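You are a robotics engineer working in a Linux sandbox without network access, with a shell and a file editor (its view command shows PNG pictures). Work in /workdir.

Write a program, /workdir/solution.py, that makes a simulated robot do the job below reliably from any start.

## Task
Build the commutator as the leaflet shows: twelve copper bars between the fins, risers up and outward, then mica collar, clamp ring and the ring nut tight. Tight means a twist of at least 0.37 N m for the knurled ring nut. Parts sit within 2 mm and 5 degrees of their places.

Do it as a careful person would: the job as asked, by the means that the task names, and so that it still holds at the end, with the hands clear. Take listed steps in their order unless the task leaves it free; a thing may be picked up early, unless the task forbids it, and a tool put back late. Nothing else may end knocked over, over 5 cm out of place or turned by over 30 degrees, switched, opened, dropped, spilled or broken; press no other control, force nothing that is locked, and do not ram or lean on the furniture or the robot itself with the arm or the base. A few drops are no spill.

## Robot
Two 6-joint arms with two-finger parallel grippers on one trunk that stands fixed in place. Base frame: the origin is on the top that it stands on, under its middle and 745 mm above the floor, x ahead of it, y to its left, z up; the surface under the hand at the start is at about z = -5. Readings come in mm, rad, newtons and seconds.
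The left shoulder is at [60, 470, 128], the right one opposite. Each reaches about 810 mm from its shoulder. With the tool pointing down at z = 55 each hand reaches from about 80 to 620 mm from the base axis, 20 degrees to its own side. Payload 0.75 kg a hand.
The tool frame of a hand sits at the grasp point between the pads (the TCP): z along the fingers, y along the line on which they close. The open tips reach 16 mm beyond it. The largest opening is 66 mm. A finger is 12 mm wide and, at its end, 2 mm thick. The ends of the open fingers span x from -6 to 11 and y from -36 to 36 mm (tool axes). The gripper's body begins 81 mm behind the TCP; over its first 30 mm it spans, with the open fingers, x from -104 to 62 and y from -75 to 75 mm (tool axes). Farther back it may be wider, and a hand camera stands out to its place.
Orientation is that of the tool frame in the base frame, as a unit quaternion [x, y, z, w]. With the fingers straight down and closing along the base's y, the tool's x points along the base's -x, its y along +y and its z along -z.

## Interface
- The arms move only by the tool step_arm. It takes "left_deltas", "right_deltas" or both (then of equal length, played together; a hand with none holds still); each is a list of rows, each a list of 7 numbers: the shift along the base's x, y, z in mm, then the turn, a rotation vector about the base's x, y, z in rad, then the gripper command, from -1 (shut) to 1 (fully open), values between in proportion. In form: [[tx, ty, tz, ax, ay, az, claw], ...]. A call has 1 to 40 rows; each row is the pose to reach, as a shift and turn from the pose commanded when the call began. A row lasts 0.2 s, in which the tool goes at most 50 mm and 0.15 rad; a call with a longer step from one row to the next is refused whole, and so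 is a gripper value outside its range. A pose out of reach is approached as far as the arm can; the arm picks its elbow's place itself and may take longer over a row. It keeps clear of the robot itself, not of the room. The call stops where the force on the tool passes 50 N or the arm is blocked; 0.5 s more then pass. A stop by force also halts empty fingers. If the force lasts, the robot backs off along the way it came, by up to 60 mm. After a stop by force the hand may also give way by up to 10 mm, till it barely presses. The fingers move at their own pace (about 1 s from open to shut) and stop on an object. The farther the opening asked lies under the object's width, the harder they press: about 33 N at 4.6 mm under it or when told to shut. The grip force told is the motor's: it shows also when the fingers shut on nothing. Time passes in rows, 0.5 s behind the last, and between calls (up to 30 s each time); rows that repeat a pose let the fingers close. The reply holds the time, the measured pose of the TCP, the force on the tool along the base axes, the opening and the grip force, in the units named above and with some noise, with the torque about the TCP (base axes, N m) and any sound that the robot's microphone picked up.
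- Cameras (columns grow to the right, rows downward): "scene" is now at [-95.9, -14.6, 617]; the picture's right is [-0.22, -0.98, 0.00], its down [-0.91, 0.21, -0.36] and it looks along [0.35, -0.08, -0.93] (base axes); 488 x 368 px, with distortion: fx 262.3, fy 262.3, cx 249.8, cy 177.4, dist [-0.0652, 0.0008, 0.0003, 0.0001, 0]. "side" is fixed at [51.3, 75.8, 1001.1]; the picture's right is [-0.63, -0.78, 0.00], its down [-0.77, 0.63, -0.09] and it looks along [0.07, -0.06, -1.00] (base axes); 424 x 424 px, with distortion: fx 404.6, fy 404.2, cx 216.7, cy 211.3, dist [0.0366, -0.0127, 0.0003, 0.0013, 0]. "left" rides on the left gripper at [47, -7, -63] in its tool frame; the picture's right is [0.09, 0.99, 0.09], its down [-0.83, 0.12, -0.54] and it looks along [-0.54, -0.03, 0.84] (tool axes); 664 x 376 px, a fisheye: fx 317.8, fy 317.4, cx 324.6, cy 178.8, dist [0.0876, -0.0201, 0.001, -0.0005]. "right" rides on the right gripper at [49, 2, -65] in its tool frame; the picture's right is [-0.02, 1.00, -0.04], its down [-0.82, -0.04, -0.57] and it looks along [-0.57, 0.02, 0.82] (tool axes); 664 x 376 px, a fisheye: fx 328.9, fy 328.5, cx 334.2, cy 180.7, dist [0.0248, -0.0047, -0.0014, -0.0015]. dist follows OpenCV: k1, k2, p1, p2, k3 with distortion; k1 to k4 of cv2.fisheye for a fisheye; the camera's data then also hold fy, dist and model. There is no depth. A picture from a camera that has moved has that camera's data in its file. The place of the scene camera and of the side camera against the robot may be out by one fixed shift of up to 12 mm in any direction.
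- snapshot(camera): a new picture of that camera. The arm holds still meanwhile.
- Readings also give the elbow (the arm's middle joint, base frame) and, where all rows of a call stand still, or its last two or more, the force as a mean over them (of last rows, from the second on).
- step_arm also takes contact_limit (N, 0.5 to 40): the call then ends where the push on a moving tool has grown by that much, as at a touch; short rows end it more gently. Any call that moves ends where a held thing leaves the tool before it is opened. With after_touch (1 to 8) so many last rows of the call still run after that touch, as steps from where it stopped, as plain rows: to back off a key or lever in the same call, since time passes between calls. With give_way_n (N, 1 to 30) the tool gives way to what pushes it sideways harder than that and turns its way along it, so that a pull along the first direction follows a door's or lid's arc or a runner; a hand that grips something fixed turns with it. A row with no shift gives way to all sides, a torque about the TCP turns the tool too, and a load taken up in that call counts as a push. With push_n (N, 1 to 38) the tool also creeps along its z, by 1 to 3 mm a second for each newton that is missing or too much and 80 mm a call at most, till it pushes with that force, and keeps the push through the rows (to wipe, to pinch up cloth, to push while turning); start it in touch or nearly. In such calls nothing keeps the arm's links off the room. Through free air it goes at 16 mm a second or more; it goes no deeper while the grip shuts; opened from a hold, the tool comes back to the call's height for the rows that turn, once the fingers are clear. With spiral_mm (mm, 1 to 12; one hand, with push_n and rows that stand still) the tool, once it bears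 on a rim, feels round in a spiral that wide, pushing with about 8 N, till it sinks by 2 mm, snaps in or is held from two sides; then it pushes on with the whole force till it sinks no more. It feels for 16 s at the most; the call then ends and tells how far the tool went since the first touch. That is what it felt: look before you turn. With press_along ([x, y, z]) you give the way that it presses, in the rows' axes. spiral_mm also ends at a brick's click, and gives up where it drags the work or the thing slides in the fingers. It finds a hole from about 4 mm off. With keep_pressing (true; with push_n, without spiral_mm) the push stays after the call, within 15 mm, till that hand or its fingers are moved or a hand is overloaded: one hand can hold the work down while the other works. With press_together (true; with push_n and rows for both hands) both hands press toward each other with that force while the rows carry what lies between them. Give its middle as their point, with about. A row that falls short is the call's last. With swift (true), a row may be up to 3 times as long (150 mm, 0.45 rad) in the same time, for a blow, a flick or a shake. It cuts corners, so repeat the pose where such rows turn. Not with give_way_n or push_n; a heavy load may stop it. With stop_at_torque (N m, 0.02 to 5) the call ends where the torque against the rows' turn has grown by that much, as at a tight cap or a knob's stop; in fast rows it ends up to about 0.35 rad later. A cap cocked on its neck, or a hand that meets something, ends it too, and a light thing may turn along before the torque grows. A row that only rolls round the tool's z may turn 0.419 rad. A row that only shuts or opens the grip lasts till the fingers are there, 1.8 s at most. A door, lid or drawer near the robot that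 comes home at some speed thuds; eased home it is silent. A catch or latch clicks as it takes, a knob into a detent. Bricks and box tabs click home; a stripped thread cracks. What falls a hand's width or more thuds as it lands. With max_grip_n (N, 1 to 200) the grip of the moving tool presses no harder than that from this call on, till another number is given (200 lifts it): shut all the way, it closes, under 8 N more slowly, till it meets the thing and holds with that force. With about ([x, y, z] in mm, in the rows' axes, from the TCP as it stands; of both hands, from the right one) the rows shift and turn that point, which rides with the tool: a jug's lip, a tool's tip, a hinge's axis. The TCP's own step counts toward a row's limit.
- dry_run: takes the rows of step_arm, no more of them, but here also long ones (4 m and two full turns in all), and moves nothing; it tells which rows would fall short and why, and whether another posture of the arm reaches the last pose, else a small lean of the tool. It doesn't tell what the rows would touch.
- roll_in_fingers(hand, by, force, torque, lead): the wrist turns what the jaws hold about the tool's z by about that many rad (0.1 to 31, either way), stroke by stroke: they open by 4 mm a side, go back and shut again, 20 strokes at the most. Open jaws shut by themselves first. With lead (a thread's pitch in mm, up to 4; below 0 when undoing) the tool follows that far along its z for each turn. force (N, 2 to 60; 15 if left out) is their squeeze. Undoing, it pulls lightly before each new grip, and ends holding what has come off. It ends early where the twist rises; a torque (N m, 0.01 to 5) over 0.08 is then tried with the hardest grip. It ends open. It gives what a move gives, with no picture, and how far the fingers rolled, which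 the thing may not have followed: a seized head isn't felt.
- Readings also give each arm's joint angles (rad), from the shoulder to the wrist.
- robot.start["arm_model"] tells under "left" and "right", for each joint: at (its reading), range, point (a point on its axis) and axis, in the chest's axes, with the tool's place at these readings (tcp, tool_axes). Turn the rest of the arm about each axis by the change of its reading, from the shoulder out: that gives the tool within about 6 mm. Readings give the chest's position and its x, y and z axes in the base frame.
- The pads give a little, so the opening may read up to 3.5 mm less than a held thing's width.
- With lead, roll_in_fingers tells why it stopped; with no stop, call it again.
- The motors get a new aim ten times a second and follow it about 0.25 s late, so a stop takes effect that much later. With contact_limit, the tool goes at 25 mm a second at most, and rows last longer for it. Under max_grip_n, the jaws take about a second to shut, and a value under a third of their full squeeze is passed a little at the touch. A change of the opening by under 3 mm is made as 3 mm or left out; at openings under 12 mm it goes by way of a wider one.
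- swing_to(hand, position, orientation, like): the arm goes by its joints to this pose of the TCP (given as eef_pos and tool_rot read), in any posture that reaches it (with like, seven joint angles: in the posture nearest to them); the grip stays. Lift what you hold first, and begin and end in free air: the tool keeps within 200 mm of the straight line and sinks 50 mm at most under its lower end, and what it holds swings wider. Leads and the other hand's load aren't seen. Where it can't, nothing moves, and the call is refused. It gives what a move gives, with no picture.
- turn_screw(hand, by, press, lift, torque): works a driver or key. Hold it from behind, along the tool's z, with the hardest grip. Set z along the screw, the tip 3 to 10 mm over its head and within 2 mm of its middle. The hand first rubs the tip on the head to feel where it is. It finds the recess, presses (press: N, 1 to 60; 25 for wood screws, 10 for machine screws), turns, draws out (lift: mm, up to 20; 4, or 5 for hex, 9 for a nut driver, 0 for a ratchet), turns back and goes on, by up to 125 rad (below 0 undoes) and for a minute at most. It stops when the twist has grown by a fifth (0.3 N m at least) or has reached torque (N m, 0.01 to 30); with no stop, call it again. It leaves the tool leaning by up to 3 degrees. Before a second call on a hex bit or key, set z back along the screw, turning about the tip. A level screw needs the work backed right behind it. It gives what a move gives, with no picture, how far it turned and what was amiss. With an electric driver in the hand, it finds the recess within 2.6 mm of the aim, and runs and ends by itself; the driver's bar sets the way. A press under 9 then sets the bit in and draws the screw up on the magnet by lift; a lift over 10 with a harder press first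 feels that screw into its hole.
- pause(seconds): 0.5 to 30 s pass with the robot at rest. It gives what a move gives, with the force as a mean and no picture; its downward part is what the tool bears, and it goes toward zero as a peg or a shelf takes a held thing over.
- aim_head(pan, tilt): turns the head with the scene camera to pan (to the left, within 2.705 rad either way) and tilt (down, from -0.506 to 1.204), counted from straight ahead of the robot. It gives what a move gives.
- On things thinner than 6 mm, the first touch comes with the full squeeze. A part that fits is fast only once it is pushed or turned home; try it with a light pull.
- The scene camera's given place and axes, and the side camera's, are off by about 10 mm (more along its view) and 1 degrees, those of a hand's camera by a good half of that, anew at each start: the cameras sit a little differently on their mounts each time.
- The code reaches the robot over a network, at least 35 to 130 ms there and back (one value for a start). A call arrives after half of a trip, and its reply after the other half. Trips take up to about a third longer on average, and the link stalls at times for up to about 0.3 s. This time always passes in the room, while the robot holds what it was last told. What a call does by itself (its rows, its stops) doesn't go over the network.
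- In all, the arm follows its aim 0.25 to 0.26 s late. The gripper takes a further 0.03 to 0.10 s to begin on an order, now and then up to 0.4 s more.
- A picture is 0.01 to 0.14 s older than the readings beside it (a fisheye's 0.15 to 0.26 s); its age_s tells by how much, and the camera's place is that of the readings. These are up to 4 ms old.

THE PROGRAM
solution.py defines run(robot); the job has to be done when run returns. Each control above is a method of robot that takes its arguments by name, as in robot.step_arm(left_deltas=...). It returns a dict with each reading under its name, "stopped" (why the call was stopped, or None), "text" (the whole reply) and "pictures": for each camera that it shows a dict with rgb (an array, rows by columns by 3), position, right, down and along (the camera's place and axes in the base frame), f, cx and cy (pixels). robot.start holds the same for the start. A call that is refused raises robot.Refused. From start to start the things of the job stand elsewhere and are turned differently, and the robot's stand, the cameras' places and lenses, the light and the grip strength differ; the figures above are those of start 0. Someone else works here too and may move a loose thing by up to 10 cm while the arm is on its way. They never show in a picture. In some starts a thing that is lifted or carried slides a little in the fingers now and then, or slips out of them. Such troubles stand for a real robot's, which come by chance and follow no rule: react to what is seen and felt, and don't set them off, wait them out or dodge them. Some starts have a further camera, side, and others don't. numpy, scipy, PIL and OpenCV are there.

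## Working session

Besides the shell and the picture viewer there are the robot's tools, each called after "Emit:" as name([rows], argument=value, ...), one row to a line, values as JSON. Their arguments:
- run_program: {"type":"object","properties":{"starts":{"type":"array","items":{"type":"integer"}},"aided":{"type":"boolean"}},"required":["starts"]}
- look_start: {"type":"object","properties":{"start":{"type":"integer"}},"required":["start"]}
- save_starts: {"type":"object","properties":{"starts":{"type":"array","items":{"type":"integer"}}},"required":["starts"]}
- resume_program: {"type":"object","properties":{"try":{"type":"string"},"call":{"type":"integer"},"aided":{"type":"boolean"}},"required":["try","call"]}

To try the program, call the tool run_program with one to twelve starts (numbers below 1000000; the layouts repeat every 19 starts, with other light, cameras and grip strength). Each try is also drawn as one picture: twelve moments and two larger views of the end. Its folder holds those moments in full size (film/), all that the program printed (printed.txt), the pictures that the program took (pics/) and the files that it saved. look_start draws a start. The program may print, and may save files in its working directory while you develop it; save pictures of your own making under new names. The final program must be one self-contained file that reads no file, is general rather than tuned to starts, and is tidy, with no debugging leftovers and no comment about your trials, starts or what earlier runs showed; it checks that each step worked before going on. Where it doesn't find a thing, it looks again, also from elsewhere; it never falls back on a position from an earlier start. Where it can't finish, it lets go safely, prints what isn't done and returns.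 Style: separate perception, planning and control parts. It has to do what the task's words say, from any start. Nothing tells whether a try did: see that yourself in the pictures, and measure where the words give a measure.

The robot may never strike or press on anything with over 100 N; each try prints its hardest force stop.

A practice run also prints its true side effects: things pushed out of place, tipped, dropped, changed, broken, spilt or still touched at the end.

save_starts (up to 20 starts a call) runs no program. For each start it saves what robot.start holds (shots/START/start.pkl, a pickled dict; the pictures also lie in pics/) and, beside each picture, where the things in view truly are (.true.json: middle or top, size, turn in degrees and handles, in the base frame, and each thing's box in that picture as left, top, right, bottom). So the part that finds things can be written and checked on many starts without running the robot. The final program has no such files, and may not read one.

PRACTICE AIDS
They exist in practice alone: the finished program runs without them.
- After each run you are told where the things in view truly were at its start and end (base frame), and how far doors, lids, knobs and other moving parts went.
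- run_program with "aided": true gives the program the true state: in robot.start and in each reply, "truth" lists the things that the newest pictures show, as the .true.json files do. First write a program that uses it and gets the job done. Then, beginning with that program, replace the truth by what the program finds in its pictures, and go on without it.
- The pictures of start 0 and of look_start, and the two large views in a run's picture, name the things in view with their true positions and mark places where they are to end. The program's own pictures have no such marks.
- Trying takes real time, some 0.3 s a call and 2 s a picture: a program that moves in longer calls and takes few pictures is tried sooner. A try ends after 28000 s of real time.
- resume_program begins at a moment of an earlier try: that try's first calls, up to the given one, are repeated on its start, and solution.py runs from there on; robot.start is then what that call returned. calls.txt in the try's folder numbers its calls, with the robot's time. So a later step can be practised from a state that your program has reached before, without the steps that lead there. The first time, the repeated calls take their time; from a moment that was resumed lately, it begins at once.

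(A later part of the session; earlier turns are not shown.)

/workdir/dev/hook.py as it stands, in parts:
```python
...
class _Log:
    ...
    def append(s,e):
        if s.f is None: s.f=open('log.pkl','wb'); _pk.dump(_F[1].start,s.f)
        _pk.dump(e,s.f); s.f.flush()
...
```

```bash
cd /workdir && cat > tmp/why.py <<'E'
import glob, os
from PIL import Image, ImageDraw
cases=[("048_start760012",151),("048_start760012",417),("048_start760012",565),("048_start760013",120),("048_start760019",225),("048_start760019",442),("048_start760021",361),("048_start760022",295),("048_start760022",371),("049_start760028",199),("049_start760028",308)]
rows=[]
for r,c in cases:
    calls=[l.split() for l in open(f"runs/{r}/calls.txt")]
    snaps=[int(l[0]) for l in calls if l[-1]=="snapshot"]
    pics=sorted([p for p in glob.glob(f"runs/{r}/pics/*.png") if not os.path.basename(p).startswith("000_")],key=lambda p:int(os.path.basename(p).split("_")[0]))
    assert len(pics)==len(snaps),(r,len(pics),len(snaps))
    i=snaps.index(c)
    print(r,c,[ (snaps[j]) for j in range(i-5,i+4)])
    W,H=400,226
    row=Image.new("RGB",(W*5,H))
    for k,j in enumerate(range(i-3,i+2)):
        im=Image.open(pics[j]).convert("RGB").resize((W,H))
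        ImageDraw.Draw(im).text((4,4),f"{r[-6:]} call {snaps[j]} {os.path.basename(pics[j])}",fill=(255,255,0))
        row.paste(im,(W*k,0))
    rows.append(row)
for n,part in enumerate((rows[:4],rows[4:8],rows[8:])):
    sheet=Image.new("RGB",(2000,226*len(part)))
    for k,row in enumerate(part): sheet.paste(row,(0,226*k))
    sheet.save(f"tmp/why{n}.png")
E
python tmp/why.py
```

```text
048_start760012 151 [127, 129, 135, 145, 149, 151, 163, 165, 168]
048_start760012 417 [394, 396, 402, 411, 415, 417, 428, 431, 434]
048_start760012 565 [543, 545, 547, 552, 563, 565, 570, 572, 575]
048_start760013 120 [99, 101, 106, 115, 118, 120, 127, 129, 132]
048_start760019 225 [203, 205, 211, 220, 223, 225, 237, 239, 242]
048_start760019 442 [418, 420, 425, 435, 440, 442, 453, 456, 459]
048_start760021 361 [329, 334, 336, 346, 355, 361, 366, 368, 371]
048_start760022 295 [265, 274, 278, 280, 286, 295, 299, 301, 304]
048_start760022 371 [342, 349, 351, 358, 368, 371, 377, 380, 383]
049_start760028 199 [175, 177, 182, 192, 197, 199, 208, 210, 213]
049_start760028 308 [286, 288, 294, 303, 306, 308, 319, 322, 325]
```

View /workdir/tmp/why0.png

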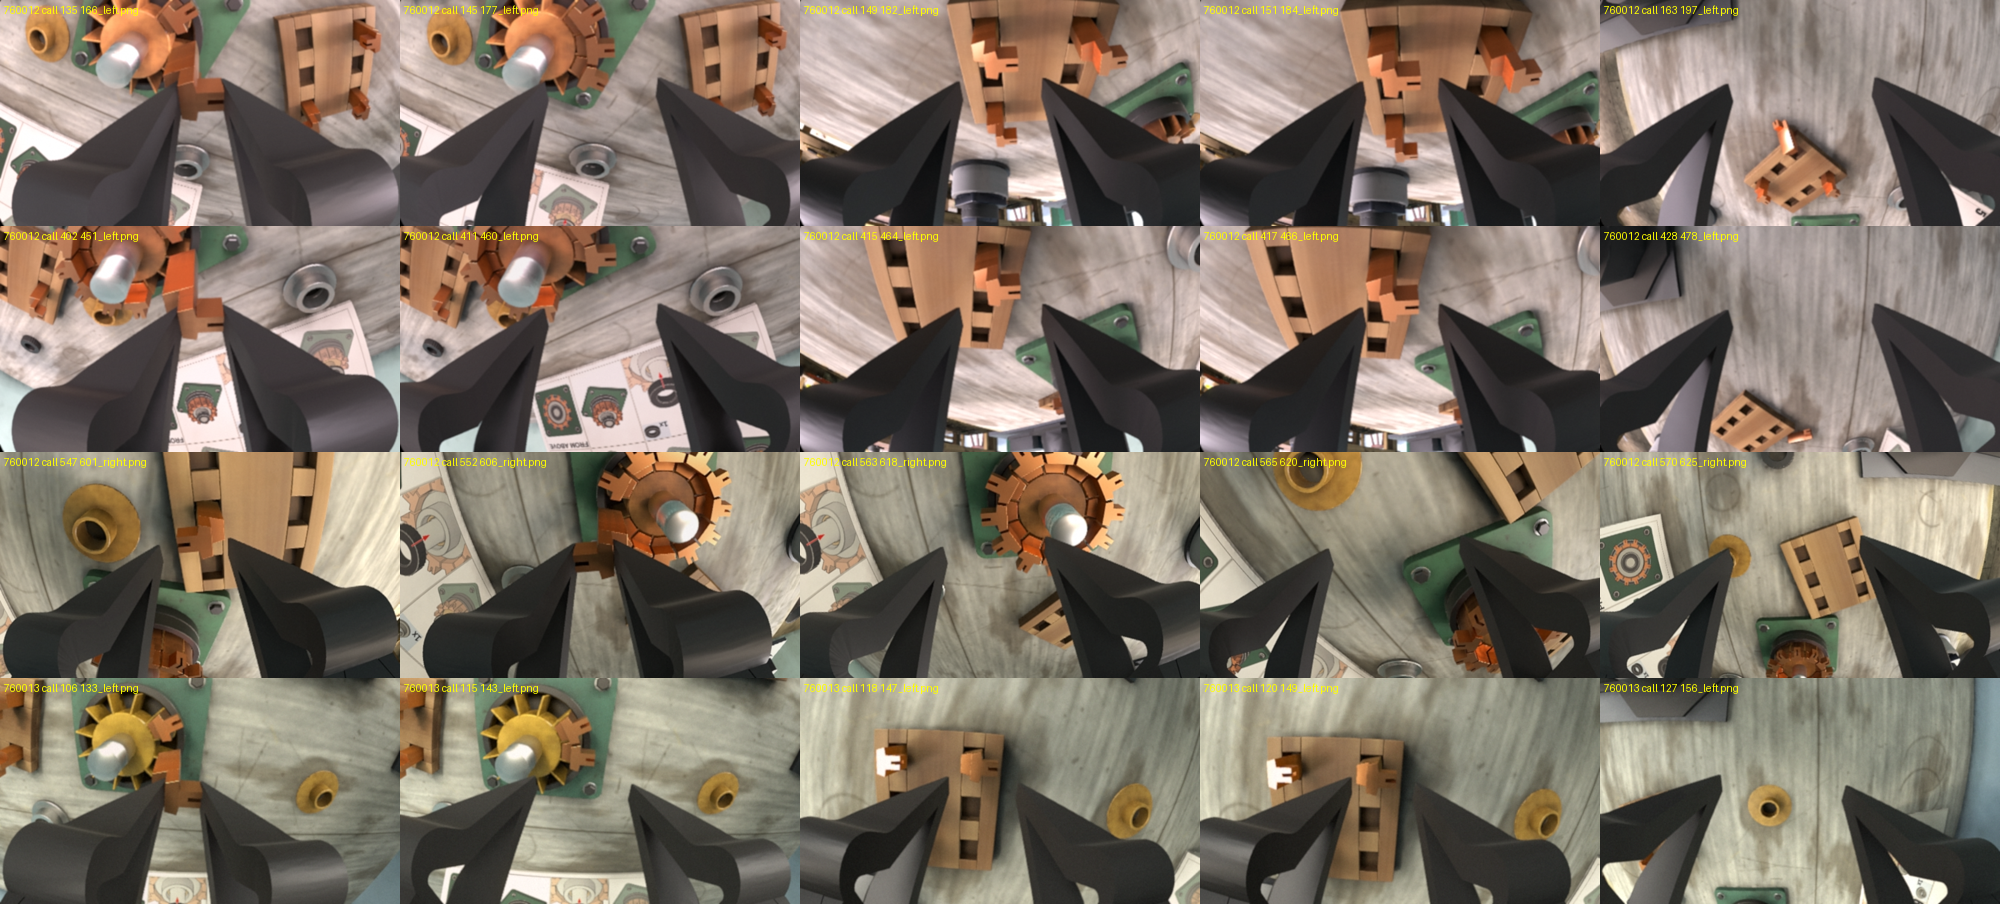

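View /workdir/tmp/why1.png

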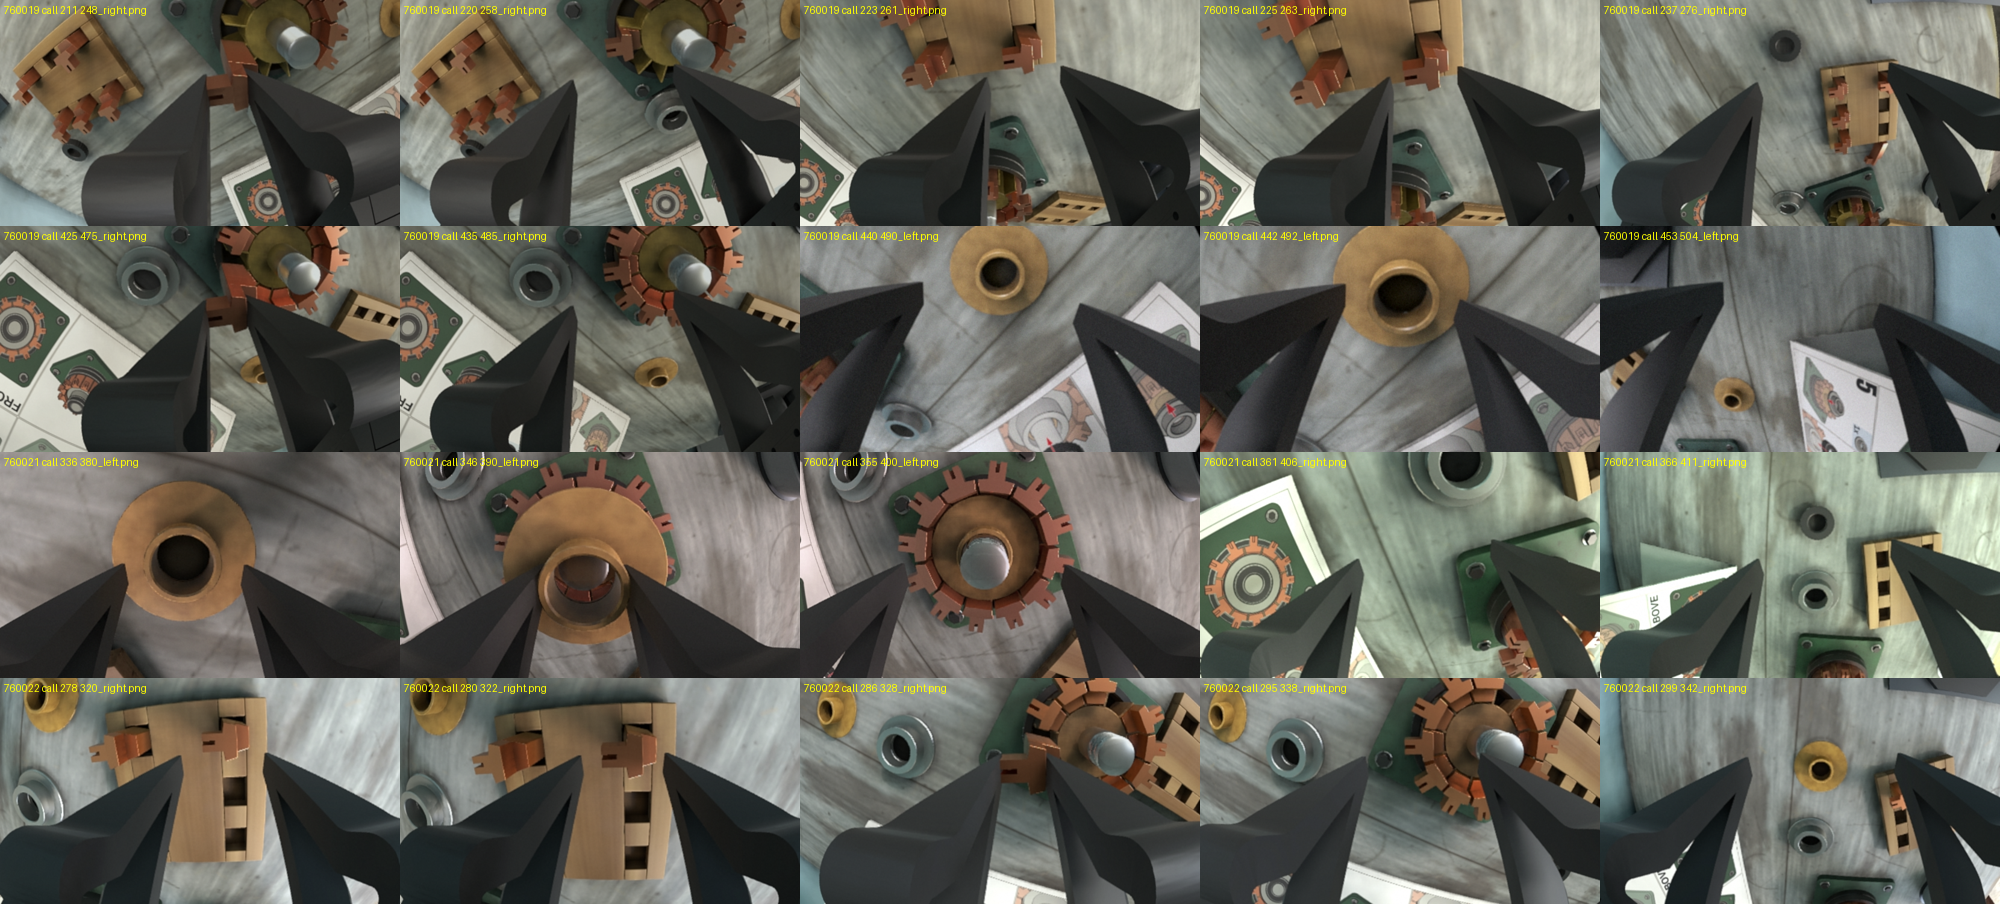

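View /workdir/tmp/why2.png

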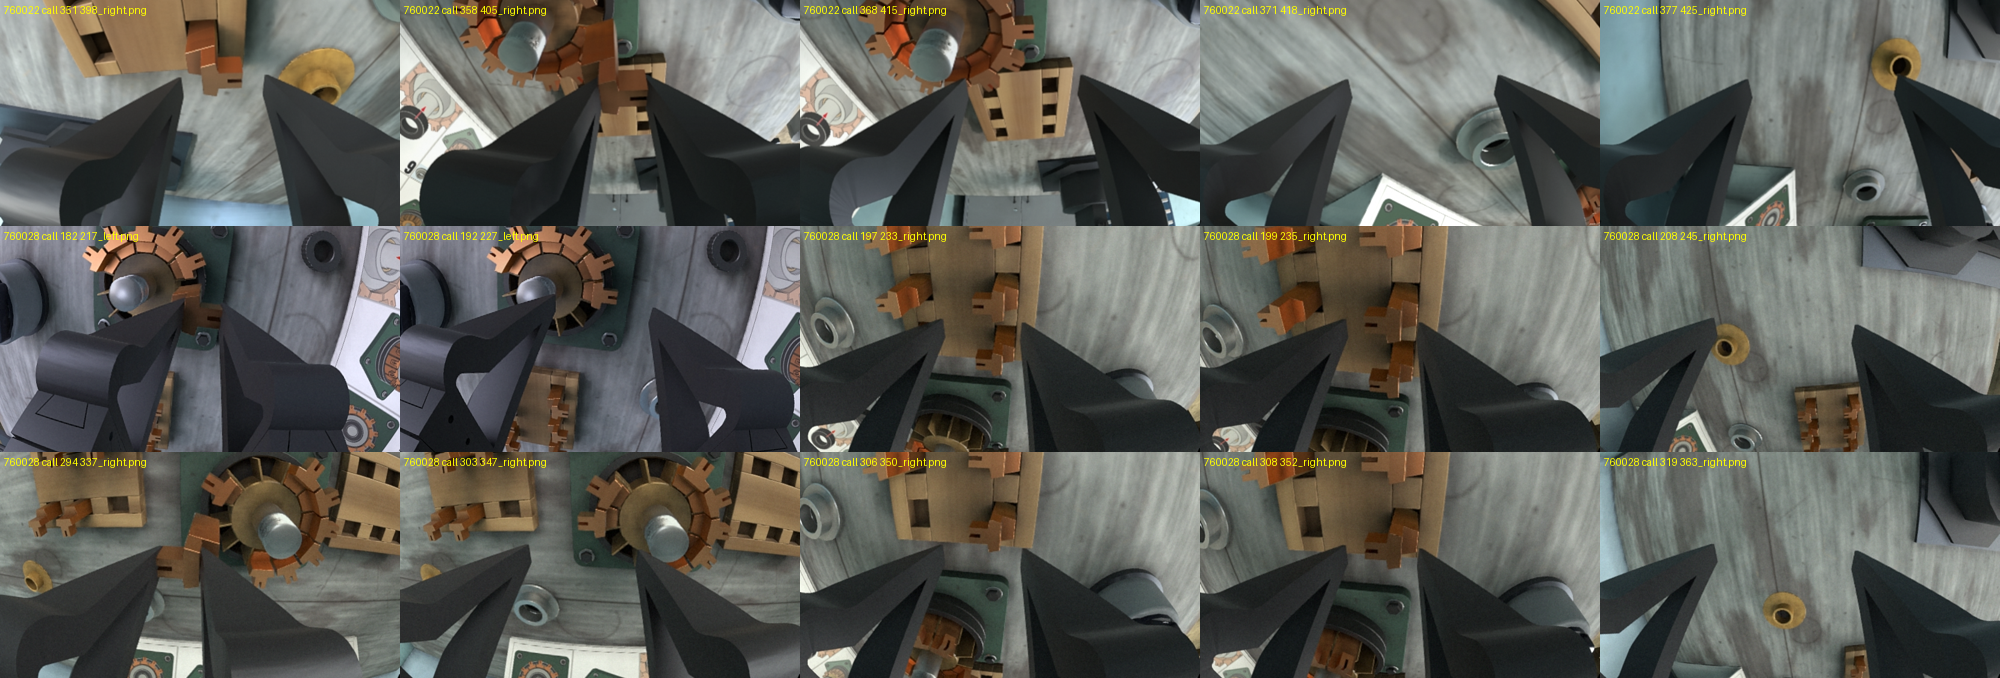

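```bash
cd /workdir && cat > tmp/why2.py <<'E'
import glob, os
from PIL import Image, ImageDraw
cases=[("048_start760013",120),("048_start760019",442),("049_start760028",199),("049_start760028",308)]
W,H=332,188
for n,(r,c) in enumerate(cases):
    calls=[l.split() for l in open(f"runs/{r}/calls.txt")]
    snaps=[int(l[0]) for l in calls if l[-1]=="snapshot"]
    pics=sorted([p for p in glob.glob(f"runs/{r}/pics/*.png") if not os.path.basename(p).startswith("000_")],key=lambda p:int(os.path.basename(p).split("_")[0]))
    i=snaps.index(c)
    print(r,[" ".join(l[:2]) for l in calls[c-1:snaps[i+1]]])
    if n%2==0: sheet=Image.new("RGB",(W*6,H*8))
    for k,j in enumerate(range(i,min(i+24,len(pics)))):
        im=Image.open(pics[j]).convert("RGB").resize((W,H))
        ImageDraw.Draw(im).text((4,4),f"{r[-6:]} call {snaps[j]}",fill=(255,255,0))
        sheet.paste(im,(W*(k%6),H*(k//6+4*(n%2))))
    if n%2: sheet.save(f"tmp/whyb{n//2}.png")
E
python tmp/why2.py; for d in runs/048_* runs/049_*; do cmp -s $d/solution.py solution.py && echo -n "same " || echo -n "DIFF "; cut -c1-30 $d/printed.txt; done | sort | uniq -c
```

```text
048_start760013 ['120 321.8', '121 322.9', '122 324.9', '123 326.9', '124 330.3', '125 333.5', '126 336.5', '127 336.6']
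048_start760019 ['442 1040.5', '443 1042.0', '444 1044.1', '445 1046.1', '446 1048.1', '447 1049.1', '448 1051.0', '449 1053.0', '450 1056.6', '451 1060.0', '452 1063.0', '453 1063.1']
049_start760028 ['199 465.5', '200 467.0', '201 469.2', '202 471.6', '203 472.5', '204 474.5', '205 476.5', '206 480.4', '207 482.8', '208 482.9']
049_start760028 ['308 747.6', '309 749.2', '310 751.2', '311 753.1', '312 755.0', '313 756.0', '314 757.9', '315 759.9', '316 763.2', '317 766.4', '318 768.9', '319 769.0']
     19 same Done: twelve bars, the collar 
```

View /workdir/tmp/whyb0.png

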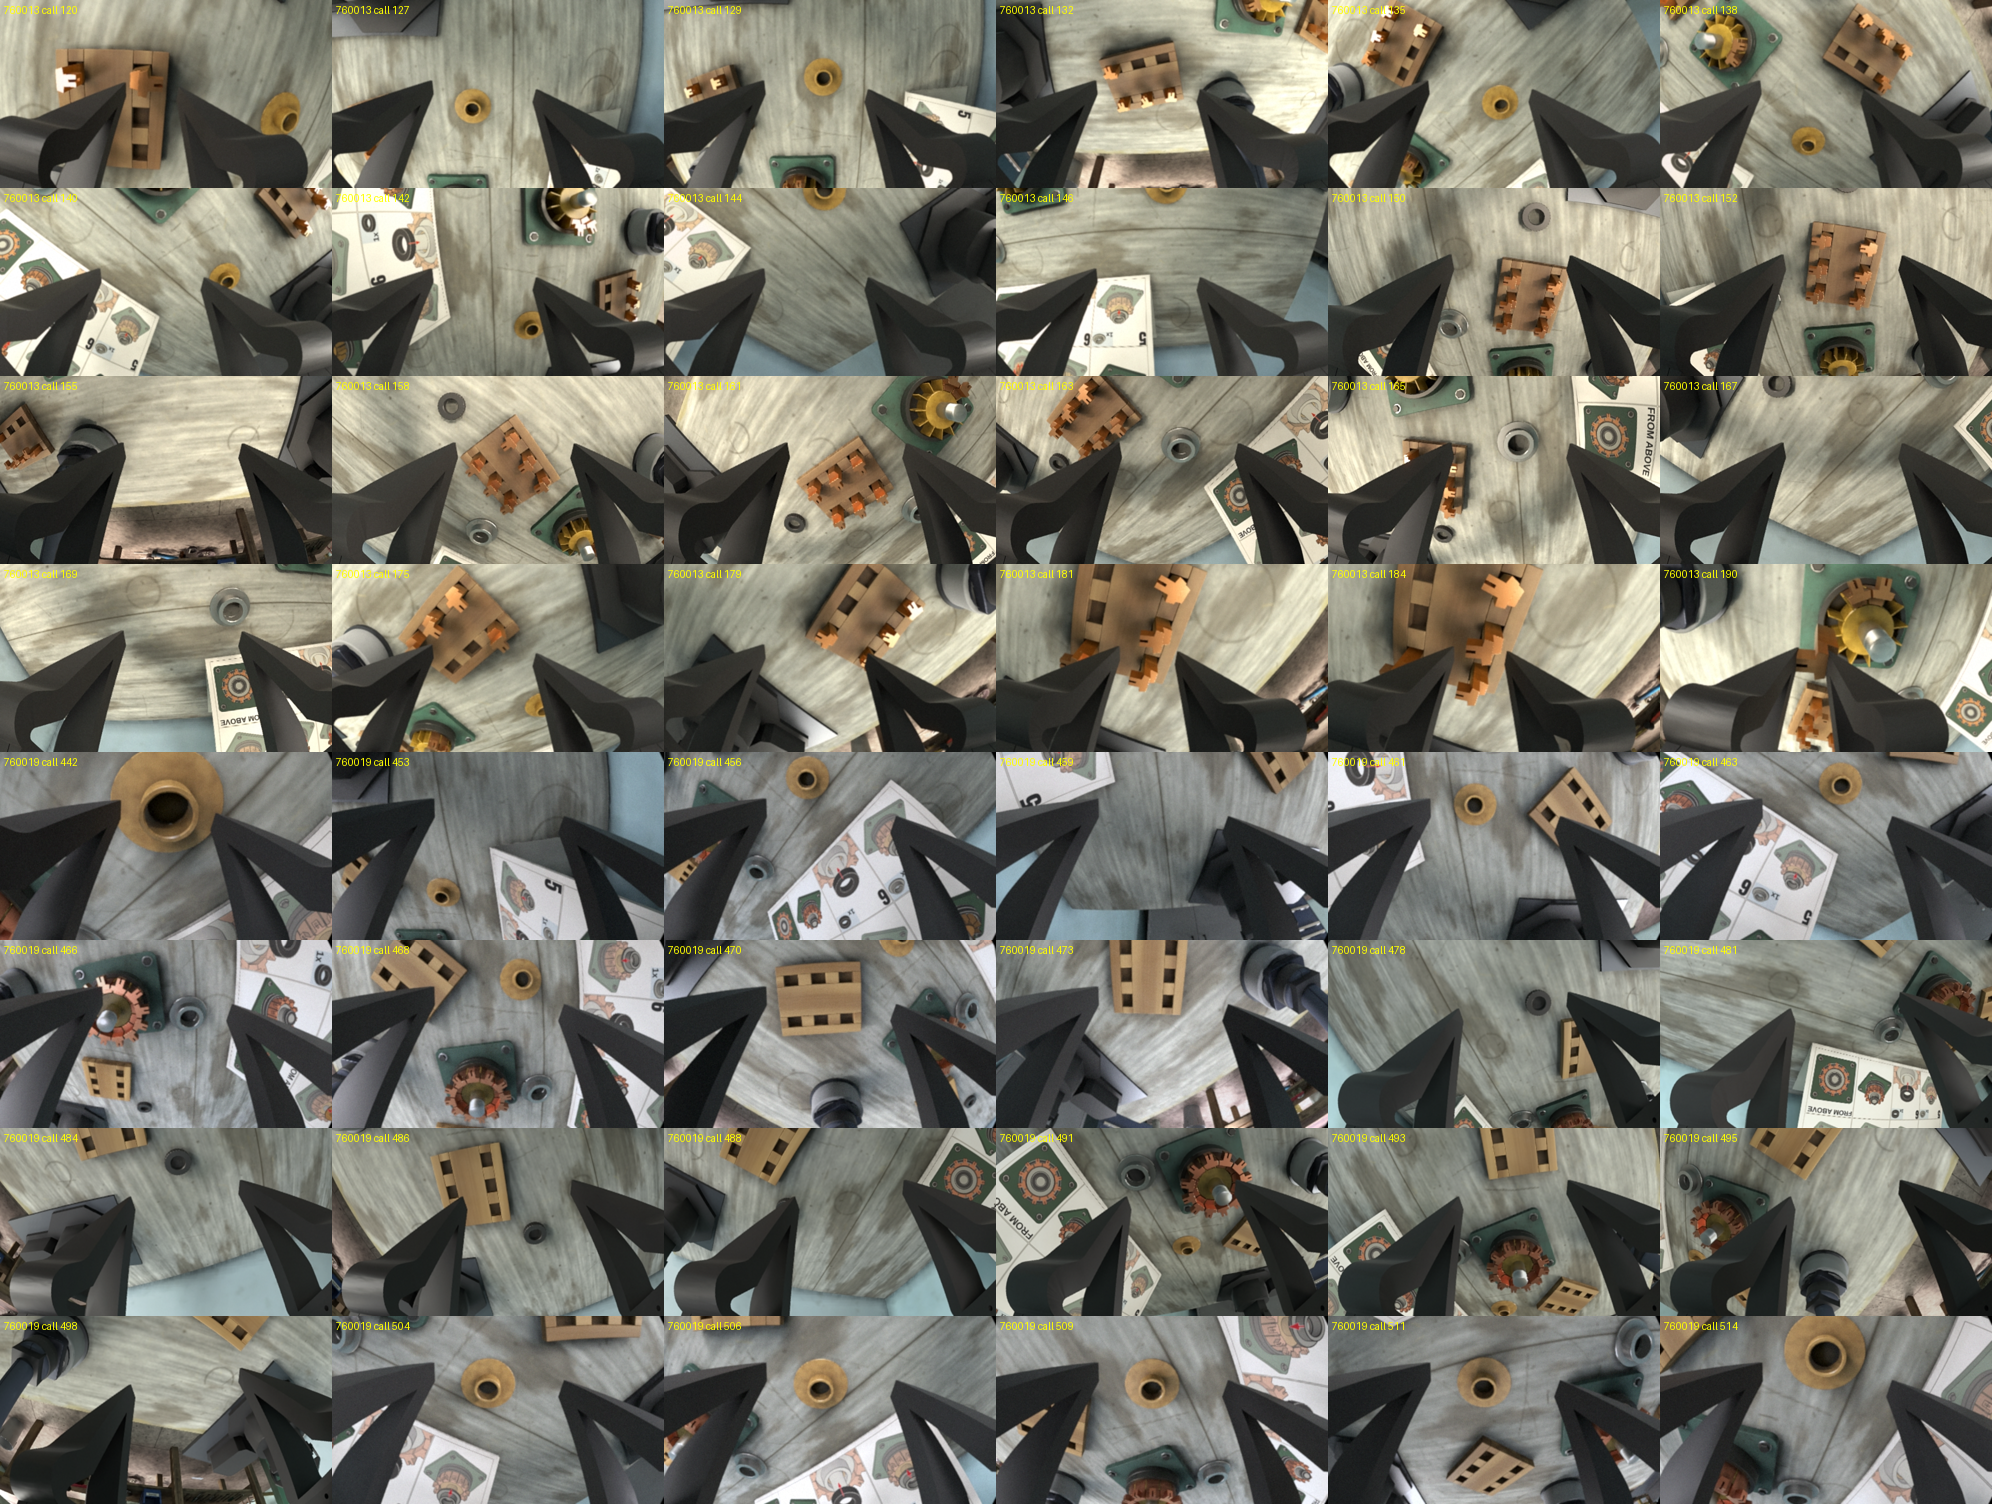

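View /workdir/tmp/whyb1.png

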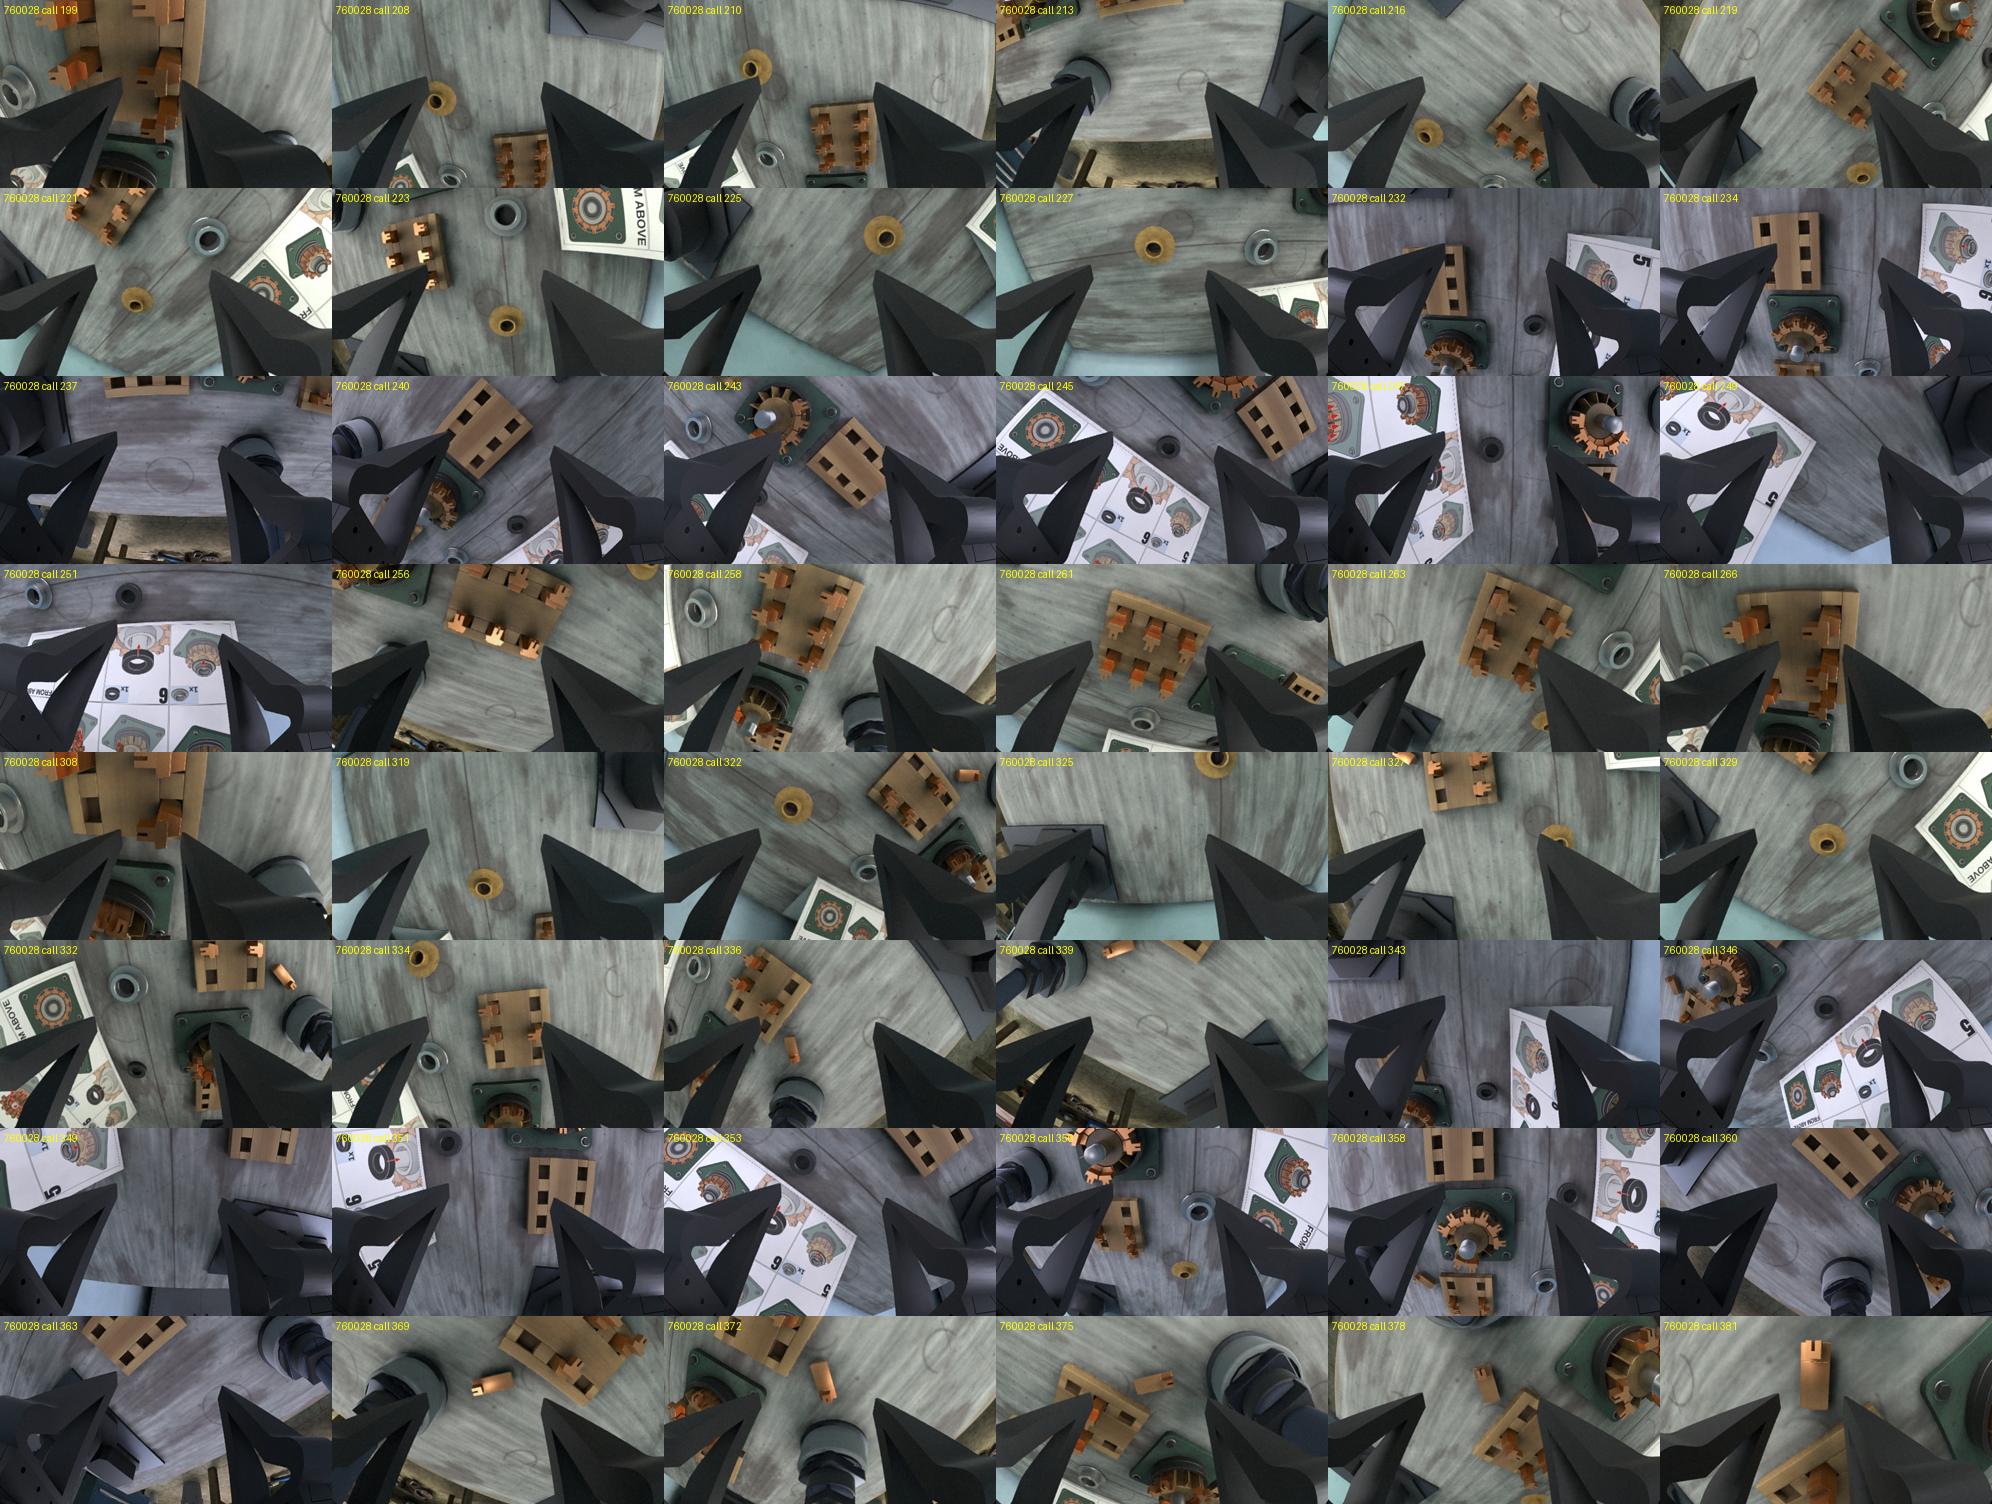

